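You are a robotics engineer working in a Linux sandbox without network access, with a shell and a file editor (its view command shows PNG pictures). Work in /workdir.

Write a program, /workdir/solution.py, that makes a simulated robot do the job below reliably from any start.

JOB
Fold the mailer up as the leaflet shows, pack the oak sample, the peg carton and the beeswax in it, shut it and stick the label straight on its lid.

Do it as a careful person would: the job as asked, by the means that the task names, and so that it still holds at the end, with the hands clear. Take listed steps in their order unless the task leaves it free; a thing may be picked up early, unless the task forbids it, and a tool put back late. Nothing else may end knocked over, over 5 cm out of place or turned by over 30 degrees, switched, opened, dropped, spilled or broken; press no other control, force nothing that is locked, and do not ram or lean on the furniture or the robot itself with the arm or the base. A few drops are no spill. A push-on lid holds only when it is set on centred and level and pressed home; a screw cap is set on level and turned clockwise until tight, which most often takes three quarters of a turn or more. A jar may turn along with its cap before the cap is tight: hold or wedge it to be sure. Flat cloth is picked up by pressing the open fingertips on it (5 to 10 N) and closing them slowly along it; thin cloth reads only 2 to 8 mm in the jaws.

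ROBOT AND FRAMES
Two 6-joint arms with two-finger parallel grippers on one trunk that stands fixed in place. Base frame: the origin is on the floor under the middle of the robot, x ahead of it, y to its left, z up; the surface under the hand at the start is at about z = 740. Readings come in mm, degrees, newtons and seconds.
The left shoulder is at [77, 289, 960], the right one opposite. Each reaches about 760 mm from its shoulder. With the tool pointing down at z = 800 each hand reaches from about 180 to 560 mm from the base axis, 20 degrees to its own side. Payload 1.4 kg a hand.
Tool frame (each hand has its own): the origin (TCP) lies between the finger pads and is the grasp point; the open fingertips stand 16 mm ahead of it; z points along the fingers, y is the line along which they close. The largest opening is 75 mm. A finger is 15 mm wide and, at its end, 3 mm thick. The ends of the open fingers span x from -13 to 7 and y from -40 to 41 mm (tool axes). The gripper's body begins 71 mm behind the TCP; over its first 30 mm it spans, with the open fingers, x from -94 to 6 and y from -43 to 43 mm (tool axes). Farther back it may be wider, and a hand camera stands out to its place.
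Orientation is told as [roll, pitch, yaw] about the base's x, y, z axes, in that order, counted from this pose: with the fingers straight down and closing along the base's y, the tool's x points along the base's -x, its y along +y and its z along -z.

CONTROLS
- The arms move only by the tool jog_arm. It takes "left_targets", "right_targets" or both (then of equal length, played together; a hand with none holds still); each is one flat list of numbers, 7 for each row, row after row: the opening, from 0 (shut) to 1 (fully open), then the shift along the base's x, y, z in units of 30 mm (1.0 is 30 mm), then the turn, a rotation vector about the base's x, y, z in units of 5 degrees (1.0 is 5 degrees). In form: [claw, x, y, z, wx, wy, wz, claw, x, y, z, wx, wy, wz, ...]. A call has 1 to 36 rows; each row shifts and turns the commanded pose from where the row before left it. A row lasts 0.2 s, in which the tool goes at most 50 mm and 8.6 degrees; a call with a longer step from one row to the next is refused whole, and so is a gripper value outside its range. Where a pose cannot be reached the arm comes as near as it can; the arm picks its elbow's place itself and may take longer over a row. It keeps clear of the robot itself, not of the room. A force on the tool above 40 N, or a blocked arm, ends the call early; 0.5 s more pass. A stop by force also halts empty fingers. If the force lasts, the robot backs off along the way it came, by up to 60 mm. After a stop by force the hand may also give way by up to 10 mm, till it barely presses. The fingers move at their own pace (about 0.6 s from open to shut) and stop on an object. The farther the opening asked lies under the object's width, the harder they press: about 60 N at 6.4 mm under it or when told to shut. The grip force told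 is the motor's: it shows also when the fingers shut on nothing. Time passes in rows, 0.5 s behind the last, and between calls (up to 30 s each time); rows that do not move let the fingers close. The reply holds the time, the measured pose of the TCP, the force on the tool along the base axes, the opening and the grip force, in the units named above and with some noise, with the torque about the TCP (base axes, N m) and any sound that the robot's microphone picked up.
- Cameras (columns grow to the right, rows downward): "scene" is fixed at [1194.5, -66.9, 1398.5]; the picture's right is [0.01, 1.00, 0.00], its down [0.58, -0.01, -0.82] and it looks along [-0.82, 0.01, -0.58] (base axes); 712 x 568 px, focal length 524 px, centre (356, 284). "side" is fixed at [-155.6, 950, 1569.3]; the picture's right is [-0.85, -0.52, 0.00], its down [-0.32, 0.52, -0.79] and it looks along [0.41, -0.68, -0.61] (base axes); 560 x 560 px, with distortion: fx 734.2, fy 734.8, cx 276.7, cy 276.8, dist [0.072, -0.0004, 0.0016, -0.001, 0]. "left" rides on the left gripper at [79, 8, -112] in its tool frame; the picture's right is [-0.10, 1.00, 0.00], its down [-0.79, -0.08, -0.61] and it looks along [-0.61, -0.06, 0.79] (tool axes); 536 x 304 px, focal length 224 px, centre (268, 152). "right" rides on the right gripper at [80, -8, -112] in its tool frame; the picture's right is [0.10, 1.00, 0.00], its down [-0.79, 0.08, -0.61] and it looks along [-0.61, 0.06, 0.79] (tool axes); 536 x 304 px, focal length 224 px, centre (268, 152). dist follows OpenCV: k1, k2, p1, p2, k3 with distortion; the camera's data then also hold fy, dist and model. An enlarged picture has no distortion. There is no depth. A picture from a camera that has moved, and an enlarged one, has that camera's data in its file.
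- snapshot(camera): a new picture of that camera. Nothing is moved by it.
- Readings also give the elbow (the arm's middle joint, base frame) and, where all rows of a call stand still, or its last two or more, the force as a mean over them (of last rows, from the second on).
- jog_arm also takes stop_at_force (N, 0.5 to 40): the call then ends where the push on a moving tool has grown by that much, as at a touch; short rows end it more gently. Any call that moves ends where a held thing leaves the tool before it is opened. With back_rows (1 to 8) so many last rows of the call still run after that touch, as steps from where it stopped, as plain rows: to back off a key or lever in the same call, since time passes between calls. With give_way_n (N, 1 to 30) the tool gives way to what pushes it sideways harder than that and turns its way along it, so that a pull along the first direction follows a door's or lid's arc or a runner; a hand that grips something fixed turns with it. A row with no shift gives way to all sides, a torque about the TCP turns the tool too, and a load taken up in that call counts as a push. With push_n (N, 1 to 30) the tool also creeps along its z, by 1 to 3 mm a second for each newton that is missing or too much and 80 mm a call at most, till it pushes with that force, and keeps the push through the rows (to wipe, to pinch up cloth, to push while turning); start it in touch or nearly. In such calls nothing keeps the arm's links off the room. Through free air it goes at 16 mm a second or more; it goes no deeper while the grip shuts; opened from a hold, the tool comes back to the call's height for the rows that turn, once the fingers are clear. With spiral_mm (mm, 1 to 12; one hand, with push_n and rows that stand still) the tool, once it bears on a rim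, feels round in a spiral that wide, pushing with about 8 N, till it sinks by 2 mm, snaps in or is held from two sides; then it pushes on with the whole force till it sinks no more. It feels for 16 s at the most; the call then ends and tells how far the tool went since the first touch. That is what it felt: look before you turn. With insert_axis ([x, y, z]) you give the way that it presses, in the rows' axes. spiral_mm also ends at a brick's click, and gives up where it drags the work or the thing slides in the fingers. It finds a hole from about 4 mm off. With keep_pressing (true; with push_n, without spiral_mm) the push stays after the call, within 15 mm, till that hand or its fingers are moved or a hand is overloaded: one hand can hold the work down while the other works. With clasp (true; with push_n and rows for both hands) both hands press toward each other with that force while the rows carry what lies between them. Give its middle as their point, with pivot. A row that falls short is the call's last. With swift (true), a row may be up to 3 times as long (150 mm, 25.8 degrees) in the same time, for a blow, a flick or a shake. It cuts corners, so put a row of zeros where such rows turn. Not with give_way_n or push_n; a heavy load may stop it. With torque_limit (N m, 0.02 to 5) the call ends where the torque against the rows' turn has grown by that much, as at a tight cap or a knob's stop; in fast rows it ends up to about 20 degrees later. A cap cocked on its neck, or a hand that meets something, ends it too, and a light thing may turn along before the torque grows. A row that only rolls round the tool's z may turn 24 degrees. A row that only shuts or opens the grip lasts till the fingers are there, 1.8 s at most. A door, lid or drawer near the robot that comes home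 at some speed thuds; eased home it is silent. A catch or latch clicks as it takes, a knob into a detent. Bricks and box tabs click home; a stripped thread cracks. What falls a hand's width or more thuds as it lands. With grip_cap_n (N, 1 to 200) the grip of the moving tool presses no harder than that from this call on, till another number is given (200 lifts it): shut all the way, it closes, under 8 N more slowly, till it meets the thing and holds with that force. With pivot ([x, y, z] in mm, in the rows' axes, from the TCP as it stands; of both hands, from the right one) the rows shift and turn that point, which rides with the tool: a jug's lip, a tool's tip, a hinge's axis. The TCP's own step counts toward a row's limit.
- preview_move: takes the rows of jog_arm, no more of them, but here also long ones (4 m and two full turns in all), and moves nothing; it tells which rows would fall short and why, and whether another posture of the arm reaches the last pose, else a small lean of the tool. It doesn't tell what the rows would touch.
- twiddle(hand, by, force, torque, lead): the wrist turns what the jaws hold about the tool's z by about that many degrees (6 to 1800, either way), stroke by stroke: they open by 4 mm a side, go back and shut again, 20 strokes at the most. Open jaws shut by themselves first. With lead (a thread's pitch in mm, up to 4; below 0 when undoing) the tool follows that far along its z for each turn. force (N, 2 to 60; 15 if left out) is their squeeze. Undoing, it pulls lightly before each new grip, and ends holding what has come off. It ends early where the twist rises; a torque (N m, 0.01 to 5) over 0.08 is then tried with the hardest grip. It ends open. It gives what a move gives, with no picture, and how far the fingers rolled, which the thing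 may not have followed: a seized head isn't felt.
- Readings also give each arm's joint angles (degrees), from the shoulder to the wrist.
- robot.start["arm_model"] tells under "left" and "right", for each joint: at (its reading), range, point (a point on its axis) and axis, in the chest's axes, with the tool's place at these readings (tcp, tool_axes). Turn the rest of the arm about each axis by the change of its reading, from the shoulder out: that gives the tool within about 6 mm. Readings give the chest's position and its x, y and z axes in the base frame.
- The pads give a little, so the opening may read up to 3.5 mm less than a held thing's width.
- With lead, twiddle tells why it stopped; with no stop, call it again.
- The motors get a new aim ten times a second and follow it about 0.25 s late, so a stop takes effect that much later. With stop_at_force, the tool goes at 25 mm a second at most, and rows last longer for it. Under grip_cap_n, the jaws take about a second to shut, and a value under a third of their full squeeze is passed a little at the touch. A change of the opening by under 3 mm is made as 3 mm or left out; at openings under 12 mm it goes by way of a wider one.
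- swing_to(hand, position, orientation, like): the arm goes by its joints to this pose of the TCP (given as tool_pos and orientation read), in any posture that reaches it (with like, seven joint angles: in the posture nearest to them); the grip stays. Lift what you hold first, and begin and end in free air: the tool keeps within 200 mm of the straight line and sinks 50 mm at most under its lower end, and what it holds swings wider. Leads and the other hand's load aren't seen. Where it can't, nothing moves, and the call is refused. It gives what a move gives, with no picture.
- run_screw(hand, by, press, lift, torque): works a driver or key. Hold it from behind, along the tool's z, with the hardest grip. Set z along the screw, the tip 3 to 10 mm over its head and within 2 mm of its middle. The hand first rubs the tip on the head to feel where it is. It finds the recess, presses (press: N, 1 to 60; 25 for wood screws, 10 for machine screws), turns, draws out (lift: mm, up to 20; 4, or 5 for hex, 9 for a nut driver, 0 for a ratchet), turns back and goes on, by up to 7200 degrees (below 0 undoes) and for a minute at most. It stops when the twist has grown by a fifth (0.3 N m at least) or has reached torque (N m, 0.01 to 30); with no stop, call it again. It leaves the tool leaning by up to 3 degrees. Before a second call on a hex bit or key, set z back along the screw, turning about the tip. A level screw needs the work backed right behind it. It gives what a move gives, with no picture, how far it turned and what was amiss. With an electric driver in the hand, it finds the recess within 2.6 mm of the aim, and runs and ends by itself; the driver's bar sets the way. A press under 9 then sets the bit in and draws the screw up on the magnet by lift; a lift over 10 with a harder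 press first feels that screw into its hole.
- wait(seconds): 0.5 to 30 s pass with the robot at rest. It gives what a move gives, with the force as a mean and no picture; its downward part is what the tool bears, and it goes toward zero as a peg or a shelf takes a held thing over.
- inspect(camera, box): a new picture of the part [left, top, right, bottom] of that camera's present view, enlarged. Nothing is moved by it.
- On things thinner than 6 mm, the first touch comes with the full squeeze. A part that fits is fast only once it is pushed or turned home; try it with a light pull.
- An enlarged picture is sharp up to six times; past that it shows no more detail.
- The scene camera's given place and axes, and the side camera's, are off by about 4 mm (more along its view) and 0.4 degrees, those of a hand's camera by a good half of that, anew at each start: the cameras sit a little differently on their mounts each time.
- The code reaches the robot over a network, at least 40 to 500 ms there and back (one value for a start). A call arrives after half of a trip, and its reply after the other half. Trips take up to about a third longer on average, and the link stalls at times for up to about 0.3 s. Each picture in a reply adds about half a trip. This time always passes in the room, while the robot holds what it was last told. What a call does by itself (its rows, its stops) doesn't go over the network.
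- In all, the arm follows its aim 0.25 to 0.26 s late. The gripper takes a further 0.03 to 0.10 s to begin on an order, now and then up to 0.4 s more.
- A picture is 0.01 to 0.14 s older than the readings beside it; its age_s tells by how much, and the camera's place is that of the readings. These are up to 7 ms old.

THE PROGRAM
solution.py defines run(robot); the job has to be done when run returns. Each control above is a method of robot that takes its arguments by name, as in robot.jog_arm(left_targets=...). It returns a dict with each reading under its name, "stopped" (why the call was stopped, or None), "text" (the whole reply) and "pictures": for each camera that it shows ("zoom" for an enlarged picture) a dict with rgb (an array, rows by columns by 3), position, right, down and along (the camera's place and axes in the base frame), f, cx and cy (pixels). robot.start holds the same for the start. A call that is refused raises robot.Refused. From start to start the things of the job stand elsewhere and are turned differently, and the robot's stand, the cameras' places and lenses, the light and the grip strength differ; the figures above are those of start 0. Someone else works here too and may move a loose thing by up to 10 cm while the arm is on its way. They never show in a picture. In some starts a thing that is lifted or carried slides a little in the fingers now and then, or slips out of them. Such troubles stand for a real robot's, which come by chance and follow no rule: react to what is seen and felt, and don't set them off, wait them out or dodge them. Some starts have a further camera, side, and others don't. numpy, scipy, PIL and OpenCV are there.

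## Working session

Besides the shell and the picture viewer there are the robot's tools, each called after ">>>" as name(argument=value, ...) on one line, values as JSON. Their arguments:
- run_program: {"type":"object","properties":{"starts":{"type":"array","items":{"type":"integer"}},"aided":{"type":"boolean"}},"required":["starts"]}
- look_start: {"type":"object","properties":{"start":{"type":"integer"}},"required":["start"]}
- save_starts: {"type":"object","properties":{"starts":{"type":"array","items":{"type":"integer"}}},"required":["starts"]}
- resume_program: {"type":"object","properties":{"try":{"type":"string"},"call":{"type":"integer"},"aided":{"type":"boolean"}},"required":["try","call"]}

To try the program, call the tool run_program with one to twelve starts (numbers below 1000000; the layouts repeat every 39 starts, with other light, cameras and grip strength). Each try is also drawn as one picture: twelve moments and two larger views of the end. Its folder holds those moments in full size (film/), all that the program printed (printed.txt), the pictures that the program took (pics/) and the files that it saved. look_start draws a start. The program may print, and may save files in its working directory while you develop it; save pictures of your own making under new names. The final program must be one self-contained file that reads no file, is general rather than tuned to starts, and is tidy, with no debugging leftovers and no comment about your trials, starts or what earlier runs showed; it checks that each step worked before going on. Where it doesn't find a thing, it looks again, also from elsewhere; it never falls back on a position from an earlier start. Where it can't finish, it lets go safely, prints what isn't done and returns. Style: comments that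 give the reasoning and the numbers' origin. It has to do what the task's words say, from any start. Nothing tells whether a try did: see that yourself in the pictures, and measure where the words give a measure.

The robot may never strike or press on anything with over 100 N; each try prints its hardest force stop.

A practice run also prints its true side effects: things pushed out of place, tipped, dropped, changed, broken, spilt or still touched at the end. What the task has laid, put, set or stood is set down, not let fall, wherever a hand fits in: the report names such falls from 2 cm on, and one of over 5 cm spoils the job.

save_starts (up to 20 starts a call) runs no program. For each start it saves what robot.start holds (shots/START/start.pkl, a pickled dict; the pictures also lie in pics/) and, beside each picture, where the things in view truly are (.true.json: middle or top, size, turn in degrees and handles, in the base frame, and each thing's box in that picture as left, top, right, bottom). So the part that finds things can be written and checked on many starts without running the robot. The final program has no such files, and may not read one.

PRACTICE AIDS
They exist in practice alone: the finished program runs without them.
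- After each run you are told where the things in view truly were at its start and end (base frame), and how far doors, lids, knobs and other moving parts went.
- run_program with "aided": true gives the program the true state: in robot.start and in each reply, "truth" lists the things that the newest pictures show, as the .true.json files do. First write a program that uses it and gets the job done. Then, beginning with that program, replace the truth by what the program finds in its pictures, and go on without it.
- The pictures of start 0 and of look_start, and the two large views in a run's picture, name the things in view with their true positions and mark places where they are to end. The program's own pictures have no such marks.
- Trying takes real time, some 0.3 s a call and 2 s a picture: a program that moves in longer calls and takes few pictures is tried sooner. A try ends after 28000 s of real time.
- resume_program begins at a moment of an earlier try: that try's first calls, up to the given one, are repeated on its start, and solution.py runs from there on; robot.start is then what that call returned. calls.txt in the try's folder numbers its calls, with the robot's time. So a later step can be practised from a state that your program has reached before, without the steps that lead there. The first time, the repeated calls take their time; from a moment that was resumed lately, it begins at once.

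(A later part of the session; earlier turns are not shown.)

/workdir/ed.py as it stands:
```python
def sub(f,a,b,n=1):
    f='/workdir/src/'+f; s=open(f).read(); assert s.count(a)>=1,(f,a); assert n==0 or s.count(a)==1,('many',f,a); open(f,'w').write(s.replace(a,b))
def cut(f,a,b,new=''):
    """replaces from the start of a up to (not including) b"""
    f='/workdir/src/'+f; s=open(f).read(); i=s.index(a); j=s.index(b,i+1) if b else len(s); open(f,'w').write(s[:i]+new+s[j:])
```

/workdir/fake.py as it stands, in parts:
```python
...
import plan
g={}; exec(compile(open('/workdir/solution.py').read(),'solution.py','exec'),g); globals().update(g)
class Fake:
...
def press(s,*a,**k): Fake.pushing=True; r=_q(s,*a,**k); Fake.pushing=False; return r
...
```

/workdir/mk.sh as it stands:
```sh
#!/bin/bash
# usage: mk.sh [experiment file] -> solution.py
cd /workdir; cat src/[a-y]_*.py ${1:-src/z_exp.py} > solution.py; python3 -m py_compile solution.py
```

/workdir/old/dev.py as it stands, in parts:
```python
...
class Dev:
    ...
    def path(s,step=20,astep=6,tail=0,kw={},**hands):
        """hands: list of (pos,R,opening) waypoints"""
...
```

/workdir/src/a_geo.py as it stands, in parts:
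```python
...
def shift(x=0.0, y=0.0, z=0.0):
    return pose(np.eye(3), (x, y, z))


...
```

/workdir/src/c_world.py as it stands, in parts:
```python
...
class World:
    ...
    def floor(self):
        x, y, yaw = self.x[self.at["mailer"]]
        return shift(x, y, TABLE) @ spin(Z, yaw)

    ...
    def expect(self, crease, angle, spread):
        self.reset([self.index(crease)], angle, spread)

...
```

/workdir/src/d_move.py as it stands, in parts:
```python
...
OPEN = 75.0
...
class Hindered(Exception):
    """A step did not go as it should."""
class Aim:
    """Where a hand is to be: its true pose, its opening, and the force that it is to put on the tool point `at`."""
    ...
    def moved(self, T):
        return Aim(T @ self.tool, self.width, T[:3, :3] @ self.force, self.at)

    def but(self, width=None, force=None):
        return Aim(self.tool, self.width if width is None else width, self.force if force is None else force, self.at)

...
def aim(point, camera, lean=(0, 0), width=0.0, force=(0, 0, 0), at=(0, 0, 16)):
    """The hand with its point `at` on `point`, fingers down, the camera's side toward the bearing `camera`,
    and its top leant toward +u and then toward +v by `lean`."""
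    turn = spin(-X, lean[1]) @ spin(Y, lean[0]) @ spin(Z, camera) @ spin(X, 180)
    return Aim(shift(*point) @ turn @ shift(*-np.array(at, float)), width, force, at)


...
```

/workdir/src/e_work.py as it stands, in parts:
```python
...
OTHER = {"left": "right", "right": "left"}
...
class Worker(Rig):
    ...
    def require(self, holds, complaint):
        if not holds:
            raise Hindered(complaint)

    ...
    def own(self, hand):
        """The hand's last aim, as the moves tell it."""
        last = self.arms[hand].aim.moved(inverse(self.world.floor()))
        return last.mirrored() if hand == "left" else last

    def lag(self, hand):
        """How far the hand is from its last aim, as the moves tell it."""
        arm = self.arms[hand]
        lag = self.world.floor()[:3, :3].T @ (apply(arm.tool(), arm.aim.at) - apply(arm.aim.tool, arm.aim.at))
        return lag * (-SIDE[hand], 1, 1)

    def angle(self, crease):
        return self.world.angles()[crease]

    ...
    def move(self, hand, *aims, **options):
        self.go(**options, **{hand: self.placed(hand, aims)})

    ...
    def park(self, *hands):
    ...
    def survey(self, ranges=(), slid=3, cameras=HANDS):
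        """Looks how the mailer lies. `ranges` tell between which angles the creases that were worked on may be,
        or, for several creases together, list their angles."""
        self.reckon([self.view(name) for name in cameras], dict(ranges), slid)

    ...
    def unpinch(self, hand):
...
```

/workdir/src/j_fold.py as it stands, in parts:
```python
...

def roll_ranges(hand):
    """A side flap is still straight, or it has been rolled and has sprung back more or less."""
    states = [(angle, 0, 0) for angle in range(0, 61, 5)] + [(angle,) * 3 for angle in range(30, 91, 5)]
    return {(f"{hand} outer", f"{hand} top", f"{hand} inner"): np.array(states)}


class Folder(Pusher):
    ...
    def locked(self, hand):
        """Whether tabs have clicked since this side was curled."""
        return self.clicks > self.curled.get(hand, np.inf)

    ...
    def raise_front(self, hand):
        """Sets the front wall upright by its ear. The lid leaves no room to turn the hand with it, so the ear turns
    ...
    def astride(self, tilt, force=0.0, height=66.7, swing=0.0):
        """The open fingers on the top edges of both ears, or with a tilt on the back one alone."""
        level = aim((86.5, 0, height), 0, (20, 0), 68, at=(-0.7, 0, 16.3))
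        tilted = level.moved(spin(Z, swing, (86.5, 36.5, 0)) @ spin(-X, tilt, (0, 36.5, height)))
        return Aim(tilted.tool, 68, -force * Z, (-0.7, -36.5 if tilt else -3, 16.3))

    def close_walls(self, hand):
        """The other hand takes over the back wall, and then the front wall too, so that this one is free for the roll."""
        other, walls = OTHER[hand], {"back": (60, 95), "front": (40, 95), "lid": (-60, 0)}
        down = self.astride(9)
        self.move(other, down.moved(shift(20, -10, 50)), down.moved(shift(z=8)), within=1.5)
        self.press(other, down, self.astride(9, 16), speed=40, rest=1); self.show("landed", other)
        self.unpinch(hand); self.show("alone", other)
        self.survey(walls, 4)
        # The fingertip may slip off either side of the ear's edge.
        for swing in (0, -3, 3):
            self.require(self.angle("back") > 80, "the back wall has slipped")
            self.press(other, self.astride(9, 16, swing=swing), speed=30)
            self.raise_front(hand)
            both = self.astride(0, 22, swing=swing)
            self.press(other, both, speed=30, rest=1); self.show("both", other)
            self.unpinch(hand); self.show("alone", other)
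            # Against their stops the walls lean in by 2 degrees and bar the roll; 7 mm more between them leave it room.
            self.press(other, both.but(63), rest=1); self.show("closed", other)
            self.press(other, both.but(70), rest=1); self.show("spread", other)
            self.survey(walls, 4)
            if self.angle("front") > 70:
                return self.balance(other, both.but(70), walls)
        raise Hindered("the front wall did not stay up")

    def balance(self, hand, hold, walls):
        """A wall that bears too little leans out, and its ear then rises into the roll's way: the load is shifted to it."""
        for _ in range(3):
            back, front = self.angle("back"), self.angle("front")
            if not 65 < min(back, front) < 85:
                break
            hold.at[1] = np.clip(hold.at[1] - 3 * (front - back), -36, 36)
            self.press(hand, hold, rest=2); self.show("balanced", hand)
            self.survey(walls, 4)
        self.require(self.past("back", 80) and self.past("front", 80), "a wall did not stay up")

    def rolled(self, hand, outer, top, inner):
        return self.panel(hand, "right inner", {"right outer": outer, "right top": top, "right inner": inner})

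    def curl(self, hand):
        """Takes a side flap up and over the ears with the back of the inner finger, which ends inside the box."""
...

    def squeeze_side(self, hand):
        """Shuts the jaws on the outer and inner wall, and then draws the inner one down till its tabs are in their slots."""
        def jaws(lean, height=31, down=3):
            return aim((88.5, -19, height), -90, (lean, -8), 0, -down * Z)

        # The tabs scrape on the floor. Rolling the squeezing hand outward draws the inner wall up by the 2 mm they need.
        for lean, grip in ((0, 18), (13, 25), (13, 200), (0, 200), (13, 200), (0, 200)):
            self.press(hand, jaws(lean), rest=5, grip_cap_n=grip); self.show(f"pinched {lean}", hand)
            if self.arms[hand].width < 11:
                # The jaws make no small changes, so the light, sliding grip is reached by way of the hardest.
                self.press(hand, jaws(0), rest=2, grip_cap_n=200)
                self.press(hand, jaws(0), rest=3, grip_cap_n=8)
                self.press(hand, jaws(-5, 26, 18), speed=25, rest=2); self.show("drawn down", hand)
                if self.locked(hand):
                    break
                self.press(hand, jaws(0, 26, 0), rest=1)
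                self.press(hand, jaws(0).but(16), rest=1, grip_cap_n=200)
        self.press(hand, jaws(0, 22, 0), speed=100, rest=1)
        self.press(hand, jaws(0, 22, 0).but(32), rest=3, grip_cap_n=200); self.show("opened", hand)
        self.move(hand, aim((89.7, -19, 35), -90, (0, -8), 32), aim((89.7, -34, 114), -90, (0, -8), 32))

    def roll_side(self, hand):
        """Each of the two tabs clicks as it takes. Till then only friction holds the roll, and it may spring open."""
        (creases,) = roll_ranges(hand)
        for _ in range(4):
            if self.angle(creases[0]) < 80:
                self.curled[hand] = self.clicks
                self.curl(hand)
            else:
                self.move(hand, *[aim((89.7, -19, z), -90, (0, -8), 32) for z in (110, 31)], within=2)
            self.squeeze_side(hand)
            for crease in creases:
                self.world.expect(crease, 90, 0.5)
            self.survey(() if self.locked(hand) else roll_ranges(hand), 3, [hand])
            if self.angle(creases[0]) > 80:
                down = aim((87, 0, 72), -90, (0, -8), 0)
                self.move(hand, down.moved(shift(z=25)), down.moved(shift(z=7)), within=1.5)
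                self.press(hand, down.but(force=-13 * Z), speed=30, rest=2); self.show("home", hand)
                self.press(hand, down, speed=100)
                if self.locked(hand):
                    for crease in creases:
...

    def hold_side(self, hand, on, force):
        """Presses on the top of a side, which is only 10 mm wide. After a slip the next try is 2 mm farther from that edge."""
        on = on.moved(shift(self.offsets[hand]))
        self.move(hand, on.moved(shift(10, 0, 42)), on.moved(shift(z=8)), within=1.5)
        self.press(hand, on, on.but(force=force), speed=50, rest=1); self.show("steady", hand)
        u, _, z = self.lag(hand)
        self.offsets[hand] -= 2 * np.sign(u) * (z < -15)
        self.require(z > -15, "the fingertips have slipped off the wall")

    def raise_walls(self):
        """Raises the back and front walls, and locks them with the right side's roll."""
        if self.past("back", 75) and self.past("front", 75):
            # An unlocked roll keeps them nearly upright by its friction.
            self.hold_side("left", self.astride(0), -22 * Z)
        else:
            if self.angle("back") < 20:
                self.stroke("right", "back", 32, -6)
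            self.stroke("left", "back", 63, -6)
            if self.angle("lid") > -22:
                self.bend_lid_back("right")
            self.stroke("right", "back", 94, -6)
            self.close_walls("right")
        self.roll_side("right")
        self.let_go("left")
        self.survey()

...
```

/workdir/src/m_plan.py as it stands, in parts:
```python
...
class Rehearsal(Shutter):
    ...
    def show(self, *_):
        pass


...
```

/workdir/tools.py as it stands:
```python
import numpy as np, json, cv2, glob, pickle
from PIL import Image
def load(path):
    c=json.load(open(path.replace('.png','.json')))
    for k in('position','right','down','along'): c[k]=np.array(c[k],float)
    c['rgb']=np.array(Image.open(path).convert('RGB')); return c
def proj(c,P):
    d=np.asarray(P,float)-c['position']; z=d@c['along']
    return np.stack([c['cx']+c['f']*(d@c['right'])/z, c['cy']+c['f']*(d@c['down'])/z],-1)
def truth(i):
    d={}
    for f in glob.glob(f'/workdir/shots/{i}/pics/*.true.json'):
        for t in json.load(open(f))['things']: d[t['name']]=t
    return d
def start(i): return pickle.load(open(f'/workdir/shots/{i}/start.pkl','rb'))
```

```bash
cd /workdir && grep -n "^SIDE" src/*.py && cat > /tmp/p.py <<'F'
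import sys; sys.path.insert(0,'/workdir')
from ed import *
sub('j_fold', '''        """The open fingers on the top edges of both ears, or with a tilt on the back one alone."""''',
 '''        """The open fingers on the top edges of both ears, or with a tilt on the back one alone. They bear only 5 mm
        within the floor's edge, so a tenth of the force points inward, lest the blank tip."""''')
sub('j_fold', "return Aim(tilted.tool, 68, -force * Z, (-0.7, -36.5 if tilt else -3, 16.3))", "return Aim(tilted.tool, 68, -force * (Z + X / 10), (-0.7, -36.5 if tilt else -3, 16.3))")
cut('j_fold', "    def close_walls(", "    def rolled(", '''    def close_walls(self, hand):
        """The other hand takes over the back wall, and then the front wall too, so that this one is free for the roll."""
        other, down = OTHER[hand], self.astride(9)
        self.move(other, down.moved(shift(20, -10, 50)), down.moved(shift(z=8)), within=1.5)
        self.press(other, down, self.astride(9, 16), speed=40, rest=1); self.show("landed", other)
        self.unpinch(hand); self.show("alone", other)
        self.survey(WALLS, 4)
        # The fingertip may slip off either side of the ear's edge.
        for swing in (0, -3, 3):
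            self.require(self.angle("back") > 80, "the back wall has slipped")
            self.press(other, self.astride(9, 16, swing=swing), speed=30)
            self.raise_front(hand)
            both = self.astride(0, 22, swing=swing)
            self.press(other, both, speed=30, rest=1); self.show("both", other)
            self.unpinch(hand); self.show("alone", other)
            if self.square_walls(other, both):
                return
        raise Hindered("the front wall did not stay up")

    def square_walls(self, hand, hold):
        """The roll only goes in between walls at 85 to 90.5 degrees: lower, their ears rise into its way, and against
        their stops they lean in by 2. So the fingers draw them to the stops by friction, and then give 7.5 mm back."""
        back = front = 85
        for _ in range(5):
            # The arm gives by 0.3 N a millimetre; 0.4 N along the ears evens the walls out by a degree.
            hold = hold.but(force=hold.force - (0.3 * np.clip(self.lag(hand)[0], -3, 6), 0.4 * np.clip(front - back, -4, 4), 0))
            if back + front < 174:
                self.press(hand, hold.but(hold.width - 12), rest=1); self.show("closed", hand)
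                hold = hold.but(hold.width - 4.5)
            self.press(hand, hold, rest=1); self.show("spread", hand)
            self.survey(WALLS, 4)
            back, front = self.angle("back"), self.angle("front")
            if min(back, front) < 70 or 86 < front < 90.1 and 86 < back < 91:
                break
        return min(back, front) > 83

''')
sub('j_fold', '''def roll_ranges(hand):''', '''WALLS = {"back": (60, 95), "front": (40, 95), "lid": (-60, 0)}


def roll_ranges(hand):''')
cut('j_fold', "    def squeeze_side(", "    def hold_side(", '''    def squeeze_side(self, hand):
        """Shuts the jaws on the outer and inner wall, and then draws the inner one down till its tabs are in their slots.
        Returns how far that may have moved the mailer."""
        def jaws(lean, height=31, down=3):
            return aim((88.5, -19, height), -90, (lean, -8), 0, -down * Z)

        # The tabs scrape on the floor. Rolling the squeezing hand outward draws the inner wall up by the 2 mm they need.
        slid = 3
        for lean, grip in ((0, 18), (13, 25), (13, 200), (0, 200), (13, 200), (0, 200)):
            self.press(hand, jaws(lean), rest=5, grip_cap_n=grip); self.show(f"pinched {lean}", hand)
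            slid = max(slid, 2 * abs(self.lag(hand)[0]))
            if self.arms[hand].width < 11 or slid > 20:
                break
        if 6 < self.arms[hand].width < 11:
            # The jaws make no small changes, so the light, sliding grip is reached by way of the hardest.
            self.press(hand, jaws(0), rest=2, grip_cap_n=200)
            self.press(hand, jaws(0), rest=3, grip_cap_n=8)
            self.press(hand, jaws(-5, 26, 18), speed=25, rest=2); self.show("drawn down", hand)
            if not self.locked(hand):
                self.rock(OTHER[hand])
        self.press(hand, jaws(0, 22, 0), speed=100, rest=1)
        self.press(hand, jaws(0, 22, 0).but(32), rest=3, grip_cap_n=200); self.show("opened", hand)
        self.move(hand, aim((89.7, -19, 35), -90, (0, -8), 32), aim((89.7, -34, 114), -90, (0, -8), 32))
        return slid

    def rock(self, hand):
        """The hand that holds the walls sways them, which frees a roll that has caught on the corner of one."""
        hold = self.own(hand)
        self.press(hand, *[hold.but(force=hold.force + push * Y) for push in (-2.5, -2.5, 2.5, 2.5, 0)], speed=15, rest=1); self.show("rocked", hand, OTHER[hand])

    def roll_side(self, hand):
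        """Each of the two tabs clicks as it takes. Till then only friction holds the roll, and it may spring open."""
        (creases,) = roll_ranges(hand)
        for _ in range(4):
            if self.angle(creases[0]) < 80:
                self.curled[hand] = self.clicks
                self.curl(hand)
            else:
                self.move(hand, *[aim((89.7, -19, z), -90, (0, -8), 32) for z in (110, 31)], within=2)
            slid = self.squeeze_side(hand)
            for crease in creases:
                self.world.expect(crease, 90, 0.5)
            self.survey(() if self.locked(hand) else roll_ranges(hand), slid, [hand])
            if self.angle(creases[0]) > 80:
                down = aim((87, 0, 72), -90, (0, -8), 0)
                self.move(hand, down.moved(shift(z=25)), down.moved(shift(z=7)), within=1.5)
                self.press(hand, down.but(force=-13 * Z), speed=30, rest=2); self.show("home", hand)
                if not self.locked(hand):
                    self.rock(OTHER[hand])
                self.press(hand, down, speed=100)
                if self.locked(hand):
                    for crease in creases:
                        self.world.expect(crease, 90, 0.5)
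                    return self.park(hand)
                self.move(hand, down.moved(shift(10, -20, 50)).but(OPEN))
                self.survey(roll_ranges(hand), 8, [hand])
            self.require(self.lag(OTHER[hand])[2] > -15, "the hand that holds the mailer has slipped")
        raise Hindered(f"the {hand} tabs did not click home")

''')
sub('j_fold', 'self.hold_side("left", self.astride(0), -22 * Z)', 'self.hold_side("left", self.astride(0), (-2, 0, -22))')
F
python3 /tmp/p.py; cat ed.py; export OMP_NUM_THREADS=1; ./mk.sh && V=9 python3 fake.py 9 | cut -c1-200 | tail -5
```

```text
src/f_find.py:5:SIDE = {"left": 1, "right": -1}
def sub(f,a,b,n=1):
    f='/workdir/src/'+f; s=open(f).read(); assert s.count(a)>=1,(f,a); assert n==0 or s.count(a)==1,('many',f,a); open(f,'w').write(s.replace(a,b))
def cut(f,a,b,new=''):
    """replaces from the start of a up to (not including) b"""
    f='/workdir/src/'+f; s=open(f).read(); i=s.index(a); j=s.index(b,i+1) if b else len(s); open(f,'w').write(s[:i]+new+s[j:])
   474 ['l bar 13 (0.4) #0 w4'] < 474 t=803 folded
   475 ['l bar 13 (0.5) #0 w4'] < 475 t=806 opened
label plan (np.float64(0.008), np.float64(0.0), -1, np.int64(55), np.int64(45), 0) < 496 t=849 label pinched
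   510 ['r bar 17 (0.6) #4 w4'] < 510 t=874 label left
END 527 910.9999999999998 cpu 25 wall 24 MB 332 < Traceback (most recent call last):
  File "/tmp/p.py", line 3, in <module>
    sub('j_fold', '''        """The open fingers on the top edges of both ears, or with a tilt on the back one alone."""''',
    ~~~^^^^^^^^^^^^^^^^^^^^^^^^^^^^^^^^^^^^^^^^^^^^^^^^^^^^^^^^^^^^^^^^^^^^^^^^^^^^^^^^^^^^^^^^^^^^^^^^^^^^^^^^^^^^^^^^^^^^^
     '''        """The open fingers on the top edges of both ears, or with a tilt on the back one alone. They bear only 5 mm
     ^^^^^^^^^^^^^^^^^^^^^^^^^^^^^^^^^^^^^^^^^^^^^^^^^^^^^^^^^^^^^^^^^^^^^^^^^^^^^^^^^^^^^^^^^^^^^^^^^^^^^^^^^^^^^^^^^^^^^^^
            within the floor's edge, so a tenth of the force points inward, lest the blank tip."""''')
            ^^^^^^^^^^^^^^^^^^^^^^^^^^^^^^^^^^^^^^^^^^^^^^^^^^^^^^^^^^^^^^^^^^^^^^^^^^^^^^^^^^^^^^^^^^
  File "/workdir/ed.py", line 2, in sub
    f='/workdir/src/'+f; s=open(f).read(); assert s.count(a)>=1,(f,a); assert n==0 or s.count(a)==1,('many',f,a); open(f,'w').write(s.replace(a,b))
                           ~~~~^^^
FileNotFoundError: [Errno 2] No such file or directory: '/workdir/src/j_fold'
```

```bash
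cd /workdir && cat src/m_plan.py src/k_shut.py
```

```text
# ---------------------------------------------------------------- choosing where to fold

class Rehearsal(Shutter):
    """Goes through the moves without the robot, with the mailer at the origin, and notes where hands and card get to."""

    def __init__(self, rig):
        self.world = World(rig.robot.start)
        self.arms = {hand: Arm(self.world, hand, rig.robot.start) for hand in HANDS}
        for hand, arm in self.arms.items():
            arm.aim = self.placed(hand, [PARKED])[0]
        self.moments, self.card, self.aside = [], [], set()
        self.clicks, self.curled, self.offsets = 0, {}, dict.fromkeys(HANDS, 0)

    def play(self, paths, *_, **options):
        self.aside -= set(paths)
        for k in range(max(map(len, paths.values()))):
            ends = {hand: paths[hand][min(k, len(paths[hand]) - 1)] if hand in paths else arm.aim for hand, arm in self.arms.items()}
            count = int(max(np.abs(between(self.arms[hand].aim.tool, ends[hand].tool) / (30, 30, 30, 15, 15, 15)).max() for hand in paths)) + 1
            self.moments += [{hand: arm.aim.toward(ends[hand], (i + 1) / count) for hand, arm in self.arms.items() if hand not in self.aside}
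                             for i in range(count)]
            for hand in paths:
                self.arms[hand].aim = ends[hand]
        self.card.append(card_points(self.world.frames()))
        self.clicks += 2

    def go(self, speed=None, within=None, **paths):
        self.play(paths)

    def insist(self, hand, path, *_, **options):
        self.play({hand: path})

    def route(self, hand, goal, height):
        return [raised_to(self.arms[hand].aim.but(force=NOTHING), TABLE + height), goal]

    def stand_by(self, *hands):
        self.park(*hands)
        self.aside |= set(hands)

    def lag(self, hand):
        return NOTHING

    def survey(self, *_, **options):
        return 1

    def require(self, holds, complaint):
        pass

    def show(self, *_):
        pass


class Script:
    """What a rehearsal needs, wherever the mailer lies."""

    def __init__(self, rehearsal):
        def distinct(hands, moments):
            moments = [moment for moment in moments if all(hand in moment for hand in hands)]
            tools = np.array([[moment[hand].tool for hand in hands] for moment in moments])
            keep = thinned((tools[..., :3, :] * (60, 60, 60, 1)).reshape(len(tools), -1), 15)
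            return [(tools[keep, k], np.array([moments[i][hand].width for i in keep])) for k, hand in enumerate(hands)]

        def underside(points):
            points = points[np.argsort(points[:, 2])]
            return points[thinned(points[:, :2], 10)]

        def swept(moments):
            return underside(np.vstack([hand_points(*distinct([hand], moments)[0])[0].reshape(-1, 3) for hand in HANDS]))

        self.poses = {hand: distinct([hand], rehearsal.moments)[0] for hand in HANDS}
        pairs = distinct(HANDS, rehearsal.moments)
        lie = shift(390) @ spin(Z, -90)
        nearest = np.argsort(arms_apart(*[(lie @ tools, widths) for tools, widths in pairs]))[:40]
        self.pairs = [(tools[nearest], widths[nearest]) for tools, widths in pairs]
        self.hands = swept(rehearsal.moments)
        # The robot checks the commanded pose, which lies some 1.5 mm farther for each newton.
        self.commanded = swept([{hand: one.moved(shift(*1.5 * one.force)).but(OPEN) for hand, one in moment.items()}
                                for moment in rehearsal.moments])
        self.card = underside(np.vstack(rehearsal.card))

    def margins(self, world, room, x, y, yaw):
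        lie = shift(x, y) @ spin(Z, yaw)
        hands, card = apply(lie, self.hands), apply(lie, self.card)
        tips = hands[hands[:, 2] < TABLE + 5]
        return np.r_[room.clearance(hands, room.feeder()).min() / 14, room.clearance(card, room.feeder()).min() / 12,
                     off_body(apply(lie, self.commanded)).min() / 16, -room.off_table(flat(tips)).max(initial=-99) / 12,
                     arms_apart(*[(lie @ tools, widths) for tools, widths in self.pairs]).min() / 25,
                     np.concatenate([arm_margins(world, room, hand, lie @ self.poses[hand][0]).min(1) for hand in HANDS])]


def rehearse(rig):
    rehearsal, scripts = Rehearsal(rig), {}
    for part, moves in (("ears", rehearsal.ear_steps()), ("box", rehearsal.box_steps()), ("lid", rehearsal.lid_steps())):
        rehearsal.moments, rehearsal.card = [], []
        for step in moves:
            step.action()
        scripts[part] = Script(rehearsal)
    return scripts


# ---------------------------------------------------------------- shutting

WING_CREASE, LID_CREASE, TUCK_CREASE = 81.7, 128.0, 243.0
BESIDE = aim((215, 0, 200), 0, (40, -14), OPEN)


def in_plane(frame, point, slant, width, at=(0, 0, 10)):
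    """The jaws round a panel, coming from its right side and by `slant` degrees from its far end."""
    return aim(NOTHING, 0, (90 - slant, 0), width, at=at).moved(frame @ shift(*point) @ spin(X, -90))


class Shutter(Folder):
    def steady(self, hand):
        """Presses the box on the table by the front end of a side wall, leaning out of the lid's way."""
        if self.holds(hand):
            return
        if self.holds(OTHER[hand]):
            self.let_go(OTHER[hand])
        self.park(*HANDS)
        self.survey()
        self.hold_side(hand, aim((93, -18, 73), -127, (23, -25)), (-5, 0, -20))

    def look_at_lid(self, hand, ranges):
        self.move(hand, BESIDE)
        self.survey(ranges, 3, (hand, "scene"))

    def raise_lid(self, hand, last=18):
        def pulling(angle, force):
            frame = self.panel(hand, "tuck", {"lid": angle})
            return aim(apply(frame, (10, 305, 0)), -105, (14, -39), 0, force * frame[:3, 2], (7, 0, -2))

        self.steady(OTHER[hand])
        rest = self.angle("lid")
        near = pulling(rest, 0).moved(shift(y=10, z=6))
        self.move(hand, near.moved(shift(120)), near)
        self.press(hand, *[pulling(a, 1.2) for a in steps(rest, last, 10)], speed=70, rest=1); self.show("raised", hand)
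        self.press(hand, *[pulling(a, 0) for a in steps(last, -12)], pulling(-12, 0).moved(shift(120)), speed=120)
        self.world.expect("lid", 2, 5)
        self.look_at_lid(hand, {"lid": (-35, 30)})

    def fold_wing(self, hand):
        name = hand + " wing"

        def pinching(angle, lid, width=0):
            frame = self.panel(hand, "right wing", {"lid": lid, "right wing": angle})
            return in_plane(frame, (WING_CREASE + 42, LID_CREASE + 68, CARD / 2), 42, width)

        self.steady(OTHER[hand])
        lid = self.angle("lid")
        around = pinching(self.angle(name), lid, 40)
        self.move(hand, around.drawn_back(60), around, within=2)
        self.press(hand, around.but(0), rest=5, grip_cap_n=200); self.show("pinched", hand)
        self.require(0.8 < self.arms[hand].width < 6, "the card is not in the jaws")
        low = min(lid, 0)
        self.press(hand, *[pinching(a, low) for a in steps(0, 105, 10)], speed=80, rest=1); self.show("twisted", hand)
        self.press(hand, *[pinching(a, low) for a in steps(105, 53, 10)], speed=120)
        self.press(hand, pinching(53, low, 36), rest=2)
        self.move(hand, pinching(53, low, 36).drawn_back(55), pinching(15, low, 36).drawn_back(75))
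        self.world.expect(name, 53, 5)
        self.look_at_lid(hand, {"lid": (-35, 30), name: (0, 80)})

        def squeezing(angle, force):
            # The front fingertip goes round the crease at 42 mm; the rear finger backs the lid.
            front, rear = CARD / 2 + 42 * sin(angle) - CARD / 2 * cos(angle), np.interp(angle, (90, 130), (-6, 0))
            frame = self.panel(hand, "lid", {"lid": np.interp(angle, (60, 90), (lid, min(lid, 0)))})
            jaws = in_plane(frame, (WING_CREASE + 42 * cos(angle) + 5, LID_CREASE + 68, CARD / 2 + (front + rear) / 2), 30,
                            front - rear + 3 * (angle < 175) - 4 * (angle >= 175), (0, 0, 16))
            return jaws.but(force=(-force * sin(angle), 0, -force / 2))

        lid, rest = self.angle("lid"), self.angle(name)
        near = squeezing(max(rest, 50), 0).moved(shift(12))
        self.move(hand, near.drawn_back(60), near, within=2)
        self.press(hand, *[squeezing(a, np.interp(a, (50, 110), (0.5, 3))) for a in steps(max(rest, 50), 120, 10)], speed=50); self.show("120", hand)
        self.press(hand, *[squeezing(a, 3) for a in steps(120, 170, 10)[1:]], speed=40); self.show("170", hand)
        self.press(hand, squeezing(180, 0).but(0), rest=4); self.show("flat", hand)
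        self.press(hand, *[squeezing(a, 0) for a in steps(160, 75, 15)], speed=70); self.show("let", hand)
        self.move(hand, squeezing(75, 0).drawn_back(60))
        self.world.expect(name, 93, 5)
        self.look_at_lid(hand, {"lid": (-35, 30), name: (30, 110)})

    def crease_tuck(self, hand):
        def pinching(lid, tuck, width=0):
            frame = self.panel(hand, "tuck", {"lid": lid, "tuck": tuck})
            return in_plane(frame, (38, TUCK_CREASE + 44, CARD / 2), 68, width)

        self.steady(OTHER[hand])
        # Up there the wrist must lean toward the robot by 15 degrees; the closing jaws bend the flap by what is lacking.
        lacking = max(15 - self.angle("lid"), 0)
        lid, first = self.angle("lid") - 0.38 * lacking, 1.38 * lacking
        around = pinching(lid, first, 44)
        self.move(hand, around.drawn_back(40).moved(shift(70)), around.drawn_back(40), around, within=2)
        self.press(hand, around.but(0), rest=5, grip_cap_n=200); self.show("pinched", hand)
        self.require(0.8 < self.arms[hand].width < 6, "the card is not in the jaws")
        self.press(hand, *[pinching(np.interp(a, (first, 116), (lid, -44)), a) for a in steps(first, 116, 8)], speed=70, rest=1); self.show("creased", hand)
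        self.press(hand, *[pinching(np.interp(a, (58, 116), (-15, -44)), a) for a in steps(116, 58, 10)], speed=100); self.show("back", hand)
        self.require(self.arms[hand].width > 0.8, "the flap has slipped from the jaws")
        self.press(hand, pinching(-15, 58, 36), rest=2)
        self.move(hand, pinching(-15, 58, 36).drawn_back(45), pinching(-15, 58, 36).drawn_back(45).moved(shift(90)))
        self.world.expect("lid", -8, 5)
        self.world.expect("tuck", 55, 2)
        self.look_at_lid(hand, {"lid": (-40, 20)})

    def shut(self, hand):
        self.steady(OTHER[hand])
        lid, rest = self.angle("lid"), self.angle("tuck")

        def force(lid, tuck):
            """What the front fingertip must put on the flap to turn both creases (some 150 and 190 N mm)."""
            across = np.clip(3.5 * (tuck - rest), 0, 190) / 38
            along = (150 - across * (115 * cos(tuck) + 38)) / (115 * sin(tuck))
            return self.panel(hand, "tuck", {"lid": lid, "tuck": tuck})[:3, :3] @ (0, along, across)

        def pushing(lid, tuck, lean, width):
            frame = self.panel(hand, "tuck", {"lid": lid, "tuck": tuck})
            return against("tuck", frame, (20, TUCK_CREASE + 38), 0, (22, -lean), width, 1).but(force=force(lid, tuck))

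        def astride(lid, tuck):
            """The fingertips on both sides of the ridge: their distance sets the flap's angle."""
            frames = [self.panel(hand, name, {"lid": lid, "tuck": tuck}) for name in ("tuck", "lid")]
            front, rear = apply(frames[0], (25, TUCK_CREASE + 38, 1)), apply(frames[1], (25, TUCK_CREASE - 30, -2))
            span = rear - front
            return aim((front + rear) / 2, 0, (22, -np.degrees(np.arctan2(span[2], span[1]))), np.linalg.norm(span),
                       force(lid, tuck), (7, 0, 16.3))

        def pressing(lid, lean, force, width=OPEN):
            frame = self.panel(hand, "lid", {"lid": lid})
            return aim(apply(frame, (25, TUCK_CREASE - 30, 1)), 0, (22, -lean), width, force * frame[:3, 2], (7, -width / 2, 16.3))

        near = pushing(lid, rest - 14, 22, OPEN).but(force=NOTHING)
        self.move(hand, near.moved(shift(100, 0, 45)), near.moved(shift(z=35)), near, within=2)
        knots, lids = (min(rest + 5, 79), 80, 97), np.maximum(lid, (-90, 20, 42))
        path = [pushing(np.interp(a, knots, lids), a, *blend(a, knots, (22, 18, 12), (75, 75, 50))) for a in steps(knots[0], 97, 3)]
        lacking = self.insist(hand, self.placed(hand, path)); self.show("lid 42", hand)
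        # The flap's end clears the front wall if it is folded by 108 degrees when the lid is at 57.
        for path in ([astride(max(np.interp(a, (100, 118), (43, 47)), lid), a) for a in steps(100, 118, 4)],
                     [astride(a, 118) for a in steps(max(47, lid), 56, 4)], [astride(a, 117) for a in steps(56, 66, 4)]):
            lacking = self.insist(hand, self.placed(hand, path), lacking); self.show("folded", hand)
        self.press(hand, pressing(66, 45, 3, 40), pressing(67, 25, 3, 60), pressing(68, 6, 3), speed=60, rest=1); self.show("opened", hand)
        self.press(hand, *[pressing(a, 6, np.interp(a, (66, 90), (3, 7))) for a in steps(70, 91, 6)], speed=40, rest=1); self.show("down", hand)
        self.press(hand, pressing(91, 6, 14), speed=40, rest=1); self.show("home", hand)
        self.press(hand, pressing(90, 6, 0), pressing(90, 6, 0).moved(shift(z=30)), speed=60, rest=1); self.show("off", hand)
        self.world.expect("lid", 88, 2)
        self.world.expect("tuck", 90, 2)
        self.look_at_lid(hand, {"lid": (40, 92)})
        self.let_go(OTHER[hand])

    def lid_steps(self):
        lid = {"lid": (-45, 40)}
        return [self.bend("raise the lid", partial(self.raise_lid, "right"), "lid", -14, lid),
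                *(self.bend(f"fold the {hand} wing", partial(self.fold_wing, hand), f"{hand} wing", 80, {**lid, f"{hand} wing": (0, 110)})
                  for hand in ("right", "left")),
                self.bend("crease the tuck flap", partial(self.crease_tuck, "left"), "tuck", 35, {**lid, ("tuck",): np.array([[0], [15], [55]])}),
                self.bend("shut the lid", partial(self.shut, "left"), "lid", 85, {"lid": (-30, 92), "tuck": (30, 125)})]
```

```bash
cd /workdir && sed -i "s/'j_fold'/'j_fold.py'/g" /tmp/p.py && python3 /tmp/p.py; export OMP_NUM_THREADS=1; ./mk.sh && V=9 python3 fake.py 9 | cut -c1-200 | tail -5; cat src/l_label.py
```

```text
require the hand that holds the mailer has slipped < 511 t=794 pinched 0
require the hand that holds the mailer has slipped < 
TROUBLE raise the walls and roll the right side the right tabs did not click home < 
FAILED raise the walls and roll the right side could not raise the walls and roll the right side < 
END 528 818.0000000000034 cpu 21 wall 21 MB 332 < 


# ---------------------------------------------------------------- the label

# Where the leaflet shows the label, in the mailer's frame.
LABEL_SPOT = shift(20.5, 0, 72)
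# The label hangs 87 mm from the grip, and has to pass over the feeder and the box.
LABEL_WAY = 175
LID_HOLDS = [aim((89, 27, 73), -59, (22, 8)), aim((89, 20, 73), -75, (28, 14)), aim((88, 0, 73), -90, (25, 8))]


def label_jaws(slant, side, tilt, free, width=0.0):
    """The jaws round the label's near end, in its frame. They come in `slant` degrees off its length, with either
    `side` up, and the label is bent up by `tilt` about a line `free` mm from the grip."""
    grip, fingers = np.array([-22 * sin(slant), -37, 0]), np.array([sin(slant), cos(slant), 0])
    level = pose(np.c_[np.cross(side * Z, fingers), side * Z, fingers], grip) @ shift(z=-12)
    return Aim(spin(-X, tilt, grip + free * Y) @ level, width)


def under_edge(slant, side, tilt, raised, behind=0.0):
    """The lower pad on the label's edge while that is bent up by `raised` degrees, 29 mm from the feeder's rim.
    The upper fingertip stays 13 mm over the label."""
    width = np.interp(raised, (0, tilt), (min((17 * sin(tilt) + 13) / cos(tilt), OPEN), 16))
    edge = 29 * np.array([0, cos(tilt) - cos(raised), sin(raised) - sin(tilt)])
    return label_jaws(slant, side, tilt, 16, width).moved(shift(*edge + (width / 2 - behind) * np.array([0, sin(tilt), cos(tilt)])))


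def laying(slant, side, tilt, turn, free, width=0.0, back=0.0):
    return label_jaws(slant, side, tilt, free, width).moved(LABEL_SPOT @ spin(Z, turn) @ shift(y=-back))


def leaving(*plan):
    return [laying(*plan, 14, 14, back) for back in (0, 36)]


class Labeller(Shutter):
    """The feeder stands on the right, so the right hand takes the label."""

    def plan_label(self):
        """The grip's slant and side, the tilts at the feeder and on the lid, and the label's turn on the lid."""
        feeder, box = self.room.feeder()[:1], [(self.world.floor(), (-95, -61, 0), (95, 61, 60))]
        slants, sides, tilts = np.arange(-75, 76, 7.5), (1, -1), np.array([30, 40, 45, 50, 55, 60, 66])

        def costs(frame, boxes, poses):
            aims = [[one.moved(frame) for one in poses(slant, side, tilt)] for slant in slants for side in sides for tilt in tilts]
            margins = []
            for stage in [*zip(*aims), [raised_to(way[-1], TABLE + LABEL_WAY) for way in aims]]:
                tools, widths = np.array([one.tool for one in stage]), np.array([one.width for one in stage])
                margins += [self.hand_margins("right", tools, boxes, widths), (hand_points(tools, widths)[0][..., 2].min(1) - TABLE) / 12]
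            return shortfall(np.min(margins, 0)).reshape(-1, len(tilts))

        take = 0.004 * np.abs(tilts - 57) + costs(self.room.label.frame(), feeder, lambda *grip: [
            under_edge(*grip, 0, 7), under_edge(*grip, 0, 7).drawn_back(35), label_jaws(*grip, 16), label_jaws(*grip, 90)])
        plans = []
        for turn in (0, 180):
            lay = 0.006 * np.abs(tilts - 45) + costs(self.world.floor(), feeder + box, lambda *grip: [*leaving(*grip, turn), laying(*grip, turn, 87)])
            for k, (slant, side) in enumerate((slant, side) for slant in slants for side in sides):
                gap = self.best_hold(leaving(slant, side, tilts[lay[k].argmin()], turn))[1]
                plans.append((take[k].min() + lay[k].min() + shortfall(gap / 30) + 0.002 * abs(slant) + turn / 1000,
                              slant, side, tilts[take[k].argmin()], tilts[lay[k].argmin()], turn))
        self.say('label plan', min(plans))
        self.require(min(plans)[0] < 1.5, "the label cannot be reached")
        return min(plans)[1:]

    def look_at_label(self):
        """Looks down on the label's place with the right hand; tells whether the label is there."""
        label = self.room.label
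        overs = [aim(solid(label.place, TABLE + 140), camera, solid(lean * heading(camera), 0), OPEN)
                 for lean in (0, -12, 12) for camera in range(0, 360, 15)]
        margins = self.hand_margins("right", np.array([over.tool for over in overs]), self.room.feeder())
        self.travel("right", overs[np.argmax(np.minimum(margins, 2))], 120)
        return self.spot(label, self.toned([self.steady_view("right")]), 130)

    def squeeze(self):
        """Shuts the right hand as hard as it can, and returns the motor's force."""
        return self.push(rest=5, grip_cap_n=200, right=[self.arms["right"].aim.but(0)])["right_grip_force"]

    def take_label(self):
        """Bends the label's free end up with the lower pad, pinches it and peels the label off."""
        self.park(*HANDS)
        self.survey()
        self.stand_by("left")
        empty = self.squeeze()
        if not self.look_at_label():
            self.search_for(self.room.label)
            self.require(self.look_at_label(), "the label does not show on the feeder")
        slant, side, tilt, *on_lid = self.plan_label()
        frame, self.label_plan = self.room.label.frame(), (slant, side, *on_lid)
        around = under_edge(slant, side, tilt, 0, 7).moved(frame)
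        self.travel("right", around.drawn_back(35), 130, within=2)
        self.go(right=[around], within=1.5, speed=60)
        self.push(30, 1, right=[under_edge(slant, side, tilt, raised).moved(frame) for raised in steps(0, tilt, 12)])
        self.push(50, 4, grip_cap_n=200, right=[label_jaws(slant, side, tilt, 16).moved(frame)]); self.show("label pinched", "right")
        peeled = label_jaws(slant, side, tilt, 90).moved(frame)
        self.push(50, 1, right=[peeled, raised_to(peeled, TABLE + LABEL_WAY)]); self.show("label peeled", "right"); self.say('empty', empty)
        # The label reads only 0 to 0.4 mm, but the motor presses a third harder on it than on nothing.
        self.require(self.squeeze() > 1.18 * empty or self.arms["right"].width > 0.15, "the label is not in the jaws")

    def best_hold(self, clear_of):
        """The way for the left hand to hold the shut box that keeps farthest from the right hand's aims, and that gap."""
        def gap(hold):
            both = self.placed("left", [hold] * len(clear_of)), self.placed("right", clear_of)
            return arms_apart(*[(np.array([one.tool for one in aims]), np.array([one.width for one in aims])) for aims in both]).min()

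        return max(((hold, gap(hold)) for hold in LID_HOLDS), key=lambda pair: pair[1])

    def hold_lid(self, *clear_of):
        on = self.best_hold(clear_of)[0]
        self.travel("left", self.placed("left", [on.moved(shift(25, 0, 40))])[0], 105)
        self.move("left", on.moved(shift(z=7)), within=2)
        self.press("left", on, on.but(force=(-3, 0, -16)), rest=1); self.show("holds", "left")

    def lay_label(self):
        """Rolls the label on from its far end. The lower pad sticks to the glue, and is drawn out from under the tail."""
        plan = self.label_plan
        (over,) = self.placed("right", [laying(*plan, 87)])
        self.travel("right", raised_to(over, TABLE + LABEL_WAY), LABEL_WAY, speed=110)
        with suppress(Hindered):
            self.survey((), 3, ("left", *self.fixed))
        self.move("right", laying(*plan, 87).moved(shift(z=14)), within=1.5, speed=90); self.show("label over", "right")
        # Once the glue has touched, drawing the hand back would take the box along.
        for free in (80, 14):
            with suppress(Hindered):
                self.press("right", laying(*plan, free), speed=40, rest=1); self.show("label laid", "right")
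        opened, drawn = leaving(*plan)
        self.hold_lid(opened, drawn)
        self.press("right", opened, rest=3)
        self.press("right", drawn, speed=40, rest=1); self.show("label left", "right")
        self.move("right", drawn.moved(shift(z=35)))
        self.let_go("left")

    def wipe_label(self):
        """Strokes across the label with the shut fingertips, which are 15 mm wide, from its far end to its tail."""
        lanes = np.linspace(43, -43, 7) * cos(self.label_plan[-1])
        path = [touch(apply(LABEL_SPOT, (side * 32 * (-1) ** k, lane, 0)), -Z, -90, (20, 0), 0, (side * (-1) ** k, 0, -4))
                for k, lane in enumerate(lanes) for side in (-1, 1)]
        above = [end.but(force=NOTHING).moved(shift(z=8)) for end in (path[0], path[-1])]
        self.stand_by("left")
        self.travel("right", self.placed("right", above)[0], 105, within=2)
        self.hold_lid(*path)
        self.press("right", *path, above[1], speed=70); self.show("wiped", "right")
        self.park("right")
        self.let_go("left")

    def check_label(self):
        label = self.room.label
        self.survey()
        spot = self.world.floor() @ LABEL_SPOT
        label.place, label.yaw, label.base = flat(spot[:3, 3]), bearing(flat(spot[:3, 0])), 70
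        self.require(self.spot(label, self.toned([self.view(hand) for hand in HANDS]), 50), "the label is not on the lid")
        self.require(abs(label.yaw - bearing(flat(spot[:3, 0]))) < 6, "the label is crooked")
```

```bash
cd /workdir && cat fake.py | cut -c1-260; V=9 OMP_NUM_THREADS=1 python3 fake.py 9 | cut -c1-160 | grep -n -m14 -E "require|spread|closed|pinched 0|TROUBLE"
```

```text
"""Dry run: a kinematic stand-in for the robot, to catch errors and joint limits."""
import sys,os
from tools import start,truth
import plan
g={}; exec(compile(open('/workdir/solution.py').read(),'solution.py','exec'),g); globals().update(g)
class Fake:
    class Refused(Exception): pass
    def __init__(s,i):
        s.start=start(i); s.start['truth']=list(truth(i).values()); s.r=dict(s.start); s.ch={h:Chain(s.start,h) for h in HANDS}
        s.q={h:s.ch[h].at for h in HANDS}; s.t=0
        s.T={h:pose(Rotation.from_euler('xyz',s.r[h+'_orientation'],degrees=True).as_matrix()@np.diag([-1.,1,-1]),s.r[h+'_tool_pos']) for h in HANDS}
    def jog_arm(s,**k):
        txt='clock'; R={h:np.reshape(k[h+'_targets'],(-1,7)) for h in HANDS if h+'_targets' in k}; N=len(next(iter(R.values()))); assert N<=36 and all(len(r)==N for r in R.values())
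        worst={}; states=[]
        def note(key,val,info): 
            if val<worst.get(key,(1e9,))[0]: worst[key]=(val,info)
        for i in range(N):
            for h,rows in R.items():
                r=rows[i]; assert 0<=r[0]<=1 and np.linalg.norm(r[1:4])*30<=50 and np.linalg.norm(r[4:])*5<=8.6
                s.T[h]=nudge(np.r_[r[1:4]*30,r[4:]*5],s.T[h][:3,3])@s.T[h]
                s.q[h]=s.ch[h].solve(s.T[h],s.q[h]); mg=np.abs(s.q[h][:,None]-s.ch[h].limits).min(1)+2.5
                if s.q[h][2]<14: mg[2]=min(mg[2],s.q[h][2]-9)
                note(h+' joint',mg.min(),f'j{mg.argmin()+1} {s.q[h].round()}'); s.r[h+'_width']=max(r[0]*75,0.3)
            states.append(({h:Aim(inverse(Fake.d.world.floor())@s.T[h],s.r[h+'_width']) for h in HANDS},Fake.d.world.angles()))
        for h in R:
            s.r[h+'_tool_pos']=s.T[h][:3,3]; s.r[h+'_orientation']=Rotation.from_matrix(s.T[h][:3,:3]@np.diag([-1.,1,-1])).as_euler('xyz',degrees=True)
            s.r[h+'_joint angles']=np.insert(s.q[h],2,0)
        for key,(v,info) in worst.items():
            if v<{'joint':5,'gap':25,'bar':20,'table':5}[key.split()[-1]]: txt+=f'\nLIMIT {key} {v:.0f} {info}'
        m=plan.margins(states,B=Fake.d.world.floor(),free=22); m={k:v for k,v in m.items() if 'joint' not in k and (k[0] in [h[0] for h in R] or k=='gap') and not (('card' in k or 'table' in k) and (Fake.pushing or v[0]>.6))}
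        if plan.report(m,.75)!='clear': txt+='\nLIMIT '+plan.report(m,.75)
        s.t+=N*.2+.8
        if os.environ.get('P'): txt+='\nAT '+' '.join(f'{h[0]}{s.T[h][:3,3].round()}{s.q[h].round()}' for h in HANDS)
        return dict(s.r,text=txt,clock=s.t,stopped=None,**({"heard":"click"} if k.get("grip_cap_n")==8 else {}))
    def wait(s,seconds): s.t+=seconds; return dict(s.r,text='clock',clock=s.t,stopped=None)
    def swing_to(s,hand,position,orientation,like=None):
        s.T[hand]=pose(Rotation.from_euler('xyz',orientation,degrees=True).as_matrix()@np.diag([-1.,1,-1]),position); return s.wait(1)
    def snapshot(s,camera): return dict(pictures={camera:s.start['pictures'][camera]})
    def inspect(s,camera,box): return dict(pictures={'zoom':s.start['pictures'][camera]})
_i,_p,_q=Dev.__init__,Rig.push,Worker.press; Fake.pushing=False
def init(s,r): Fake.d=s; _i(s,r)
def push(s,*a,**k): Fake.pushing=True; r=_p(s,*a,**k); Fake.pushing=False; return r
def press(s,*a,**k): Fake.pushing=True; r=_q(s,*a,**k); Fake.pushing=False; return r
Dev.__init__,Rig.push,Worker.press=init,push,press
World.fit=lambda s,*a,**k:(100,100)
World.search=lambda s,*a,**k:None
def spot(s,th,views,near=None):
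    if th.place is None: t=s.tr[th.name]; th.place,th.yaw=flat(t['centre']),t['yaw']
    return near!=20
Dev.spot=spot; Dev.require=lambda s,ok,why:ok or ('jaws' in why or 'inner wall' in why) or s.say('LIMIT require',why); Dev.dump=lambda s,f:None
def fb(s,v): m=s.tr['mailer']; s.world.reset(s.world.at['mailer'],[*m['centre'][:2],m['yaw']],1); return 1
Dev.find_blank=fb; g['turn_label_to_feeder']=lambda *a:None
import t34; RM=t34.rooms()
def rest(s): r=RM[NUMBER%39]; s.off_rest,s.off_table,s.wood=r.off_rest,r.off_table,r.wood
Room.map_the_rest=rest
Arm.learn=lambda s:s.lead.fill(0)
find_mount=g['find_mount']=lambda v,h:(nominal_mount(h),1)
os.makedirs('/workdir/tmp/fake',exist_ok=True); os.chdir('/workdir/tmp/fake')
for i in sys.argv[1:]:
    open('log.txt','w').close(); t=time.time(); run(Fake(int(i))); L=open('log.txt').read().split('\n')
    print('start',i,'cpu',round(time.time()-t,1),([''] + [l for l in L if ' t=' in l])[-1][:30])
    for k,l in enumerate(L):
        if any(k in l for k in ('LIMIT','TROUBLE','NOT DONE','FAILED','END','Error','File','lies','plan')): print(l[:230].replace('LIMIT ',''),'<',next((m.split(':')[0] for m in L[k:] if ' t=' in m),''))
7:require the hand that holds the mailer has slipped < 316 t=501 pinched 0
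8:require the hand that holds the mailer has slipped < 328 t=519 pinched 0
9:require the hand that holds the mailer has slipped < 340 t=536 pinched 0
10:require the hand that holds the mailer has slipped < 359 t=564 steady
11:TROUBLE raise the walls and roll the right side the right tabs did not click home < 359 t=564 steady
13:require the fingertips have slipped off the wall < 361 t=570 pinched 0
14:require the hand that holds the mailer has slipped < 373 t=587 pinched 0
15:require the hand that holds the mailer has slipped < 385 t=605 pinched 0
16:require the hand that holds the mailer has slipped < 397 t=622 pinched 0
17:require the hand that holds the mailer has slipped < 416 t=650 steady
18:TROUBLE raise the walls and roll the right side the right tabs did not click home < 416 t=650 steady
19:require the fingertips have slipped off the wall < 418 t=656 pinched 0
20:require the hand that holds the mailer has slipped < 430 t=673 pinched 0
21:require the hand that holds the mailer has slipped < 442 t=691 pinched 0
```

```bash
cd /workdir && sed -i "s/s.r\[h+'_width'\]=max(r\[0\]\*75,0.3)/s.r[h+'_width']=max(r[0]*75,8.5 if k.get('grip_cap_n')==18 else 0.3)/" fake.py && V=9 OMP_NUM_THREADS=1 python3 fake.py 9 | cut -c1-160 | grep -E "require|TROUBLE|END|Err|FAIL"; cp -r src bak/src_068
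```

```text
require the fingertips have slipped off the wall < 323 t=517 upright
require the fingertips have slipped off the wall < 421 t=686 raised
require the fingertips have slipped off the wall < 452 t=743 pinched
END 539 915.7999999999996 cpu 22 wall 21 MB 331 < 
```

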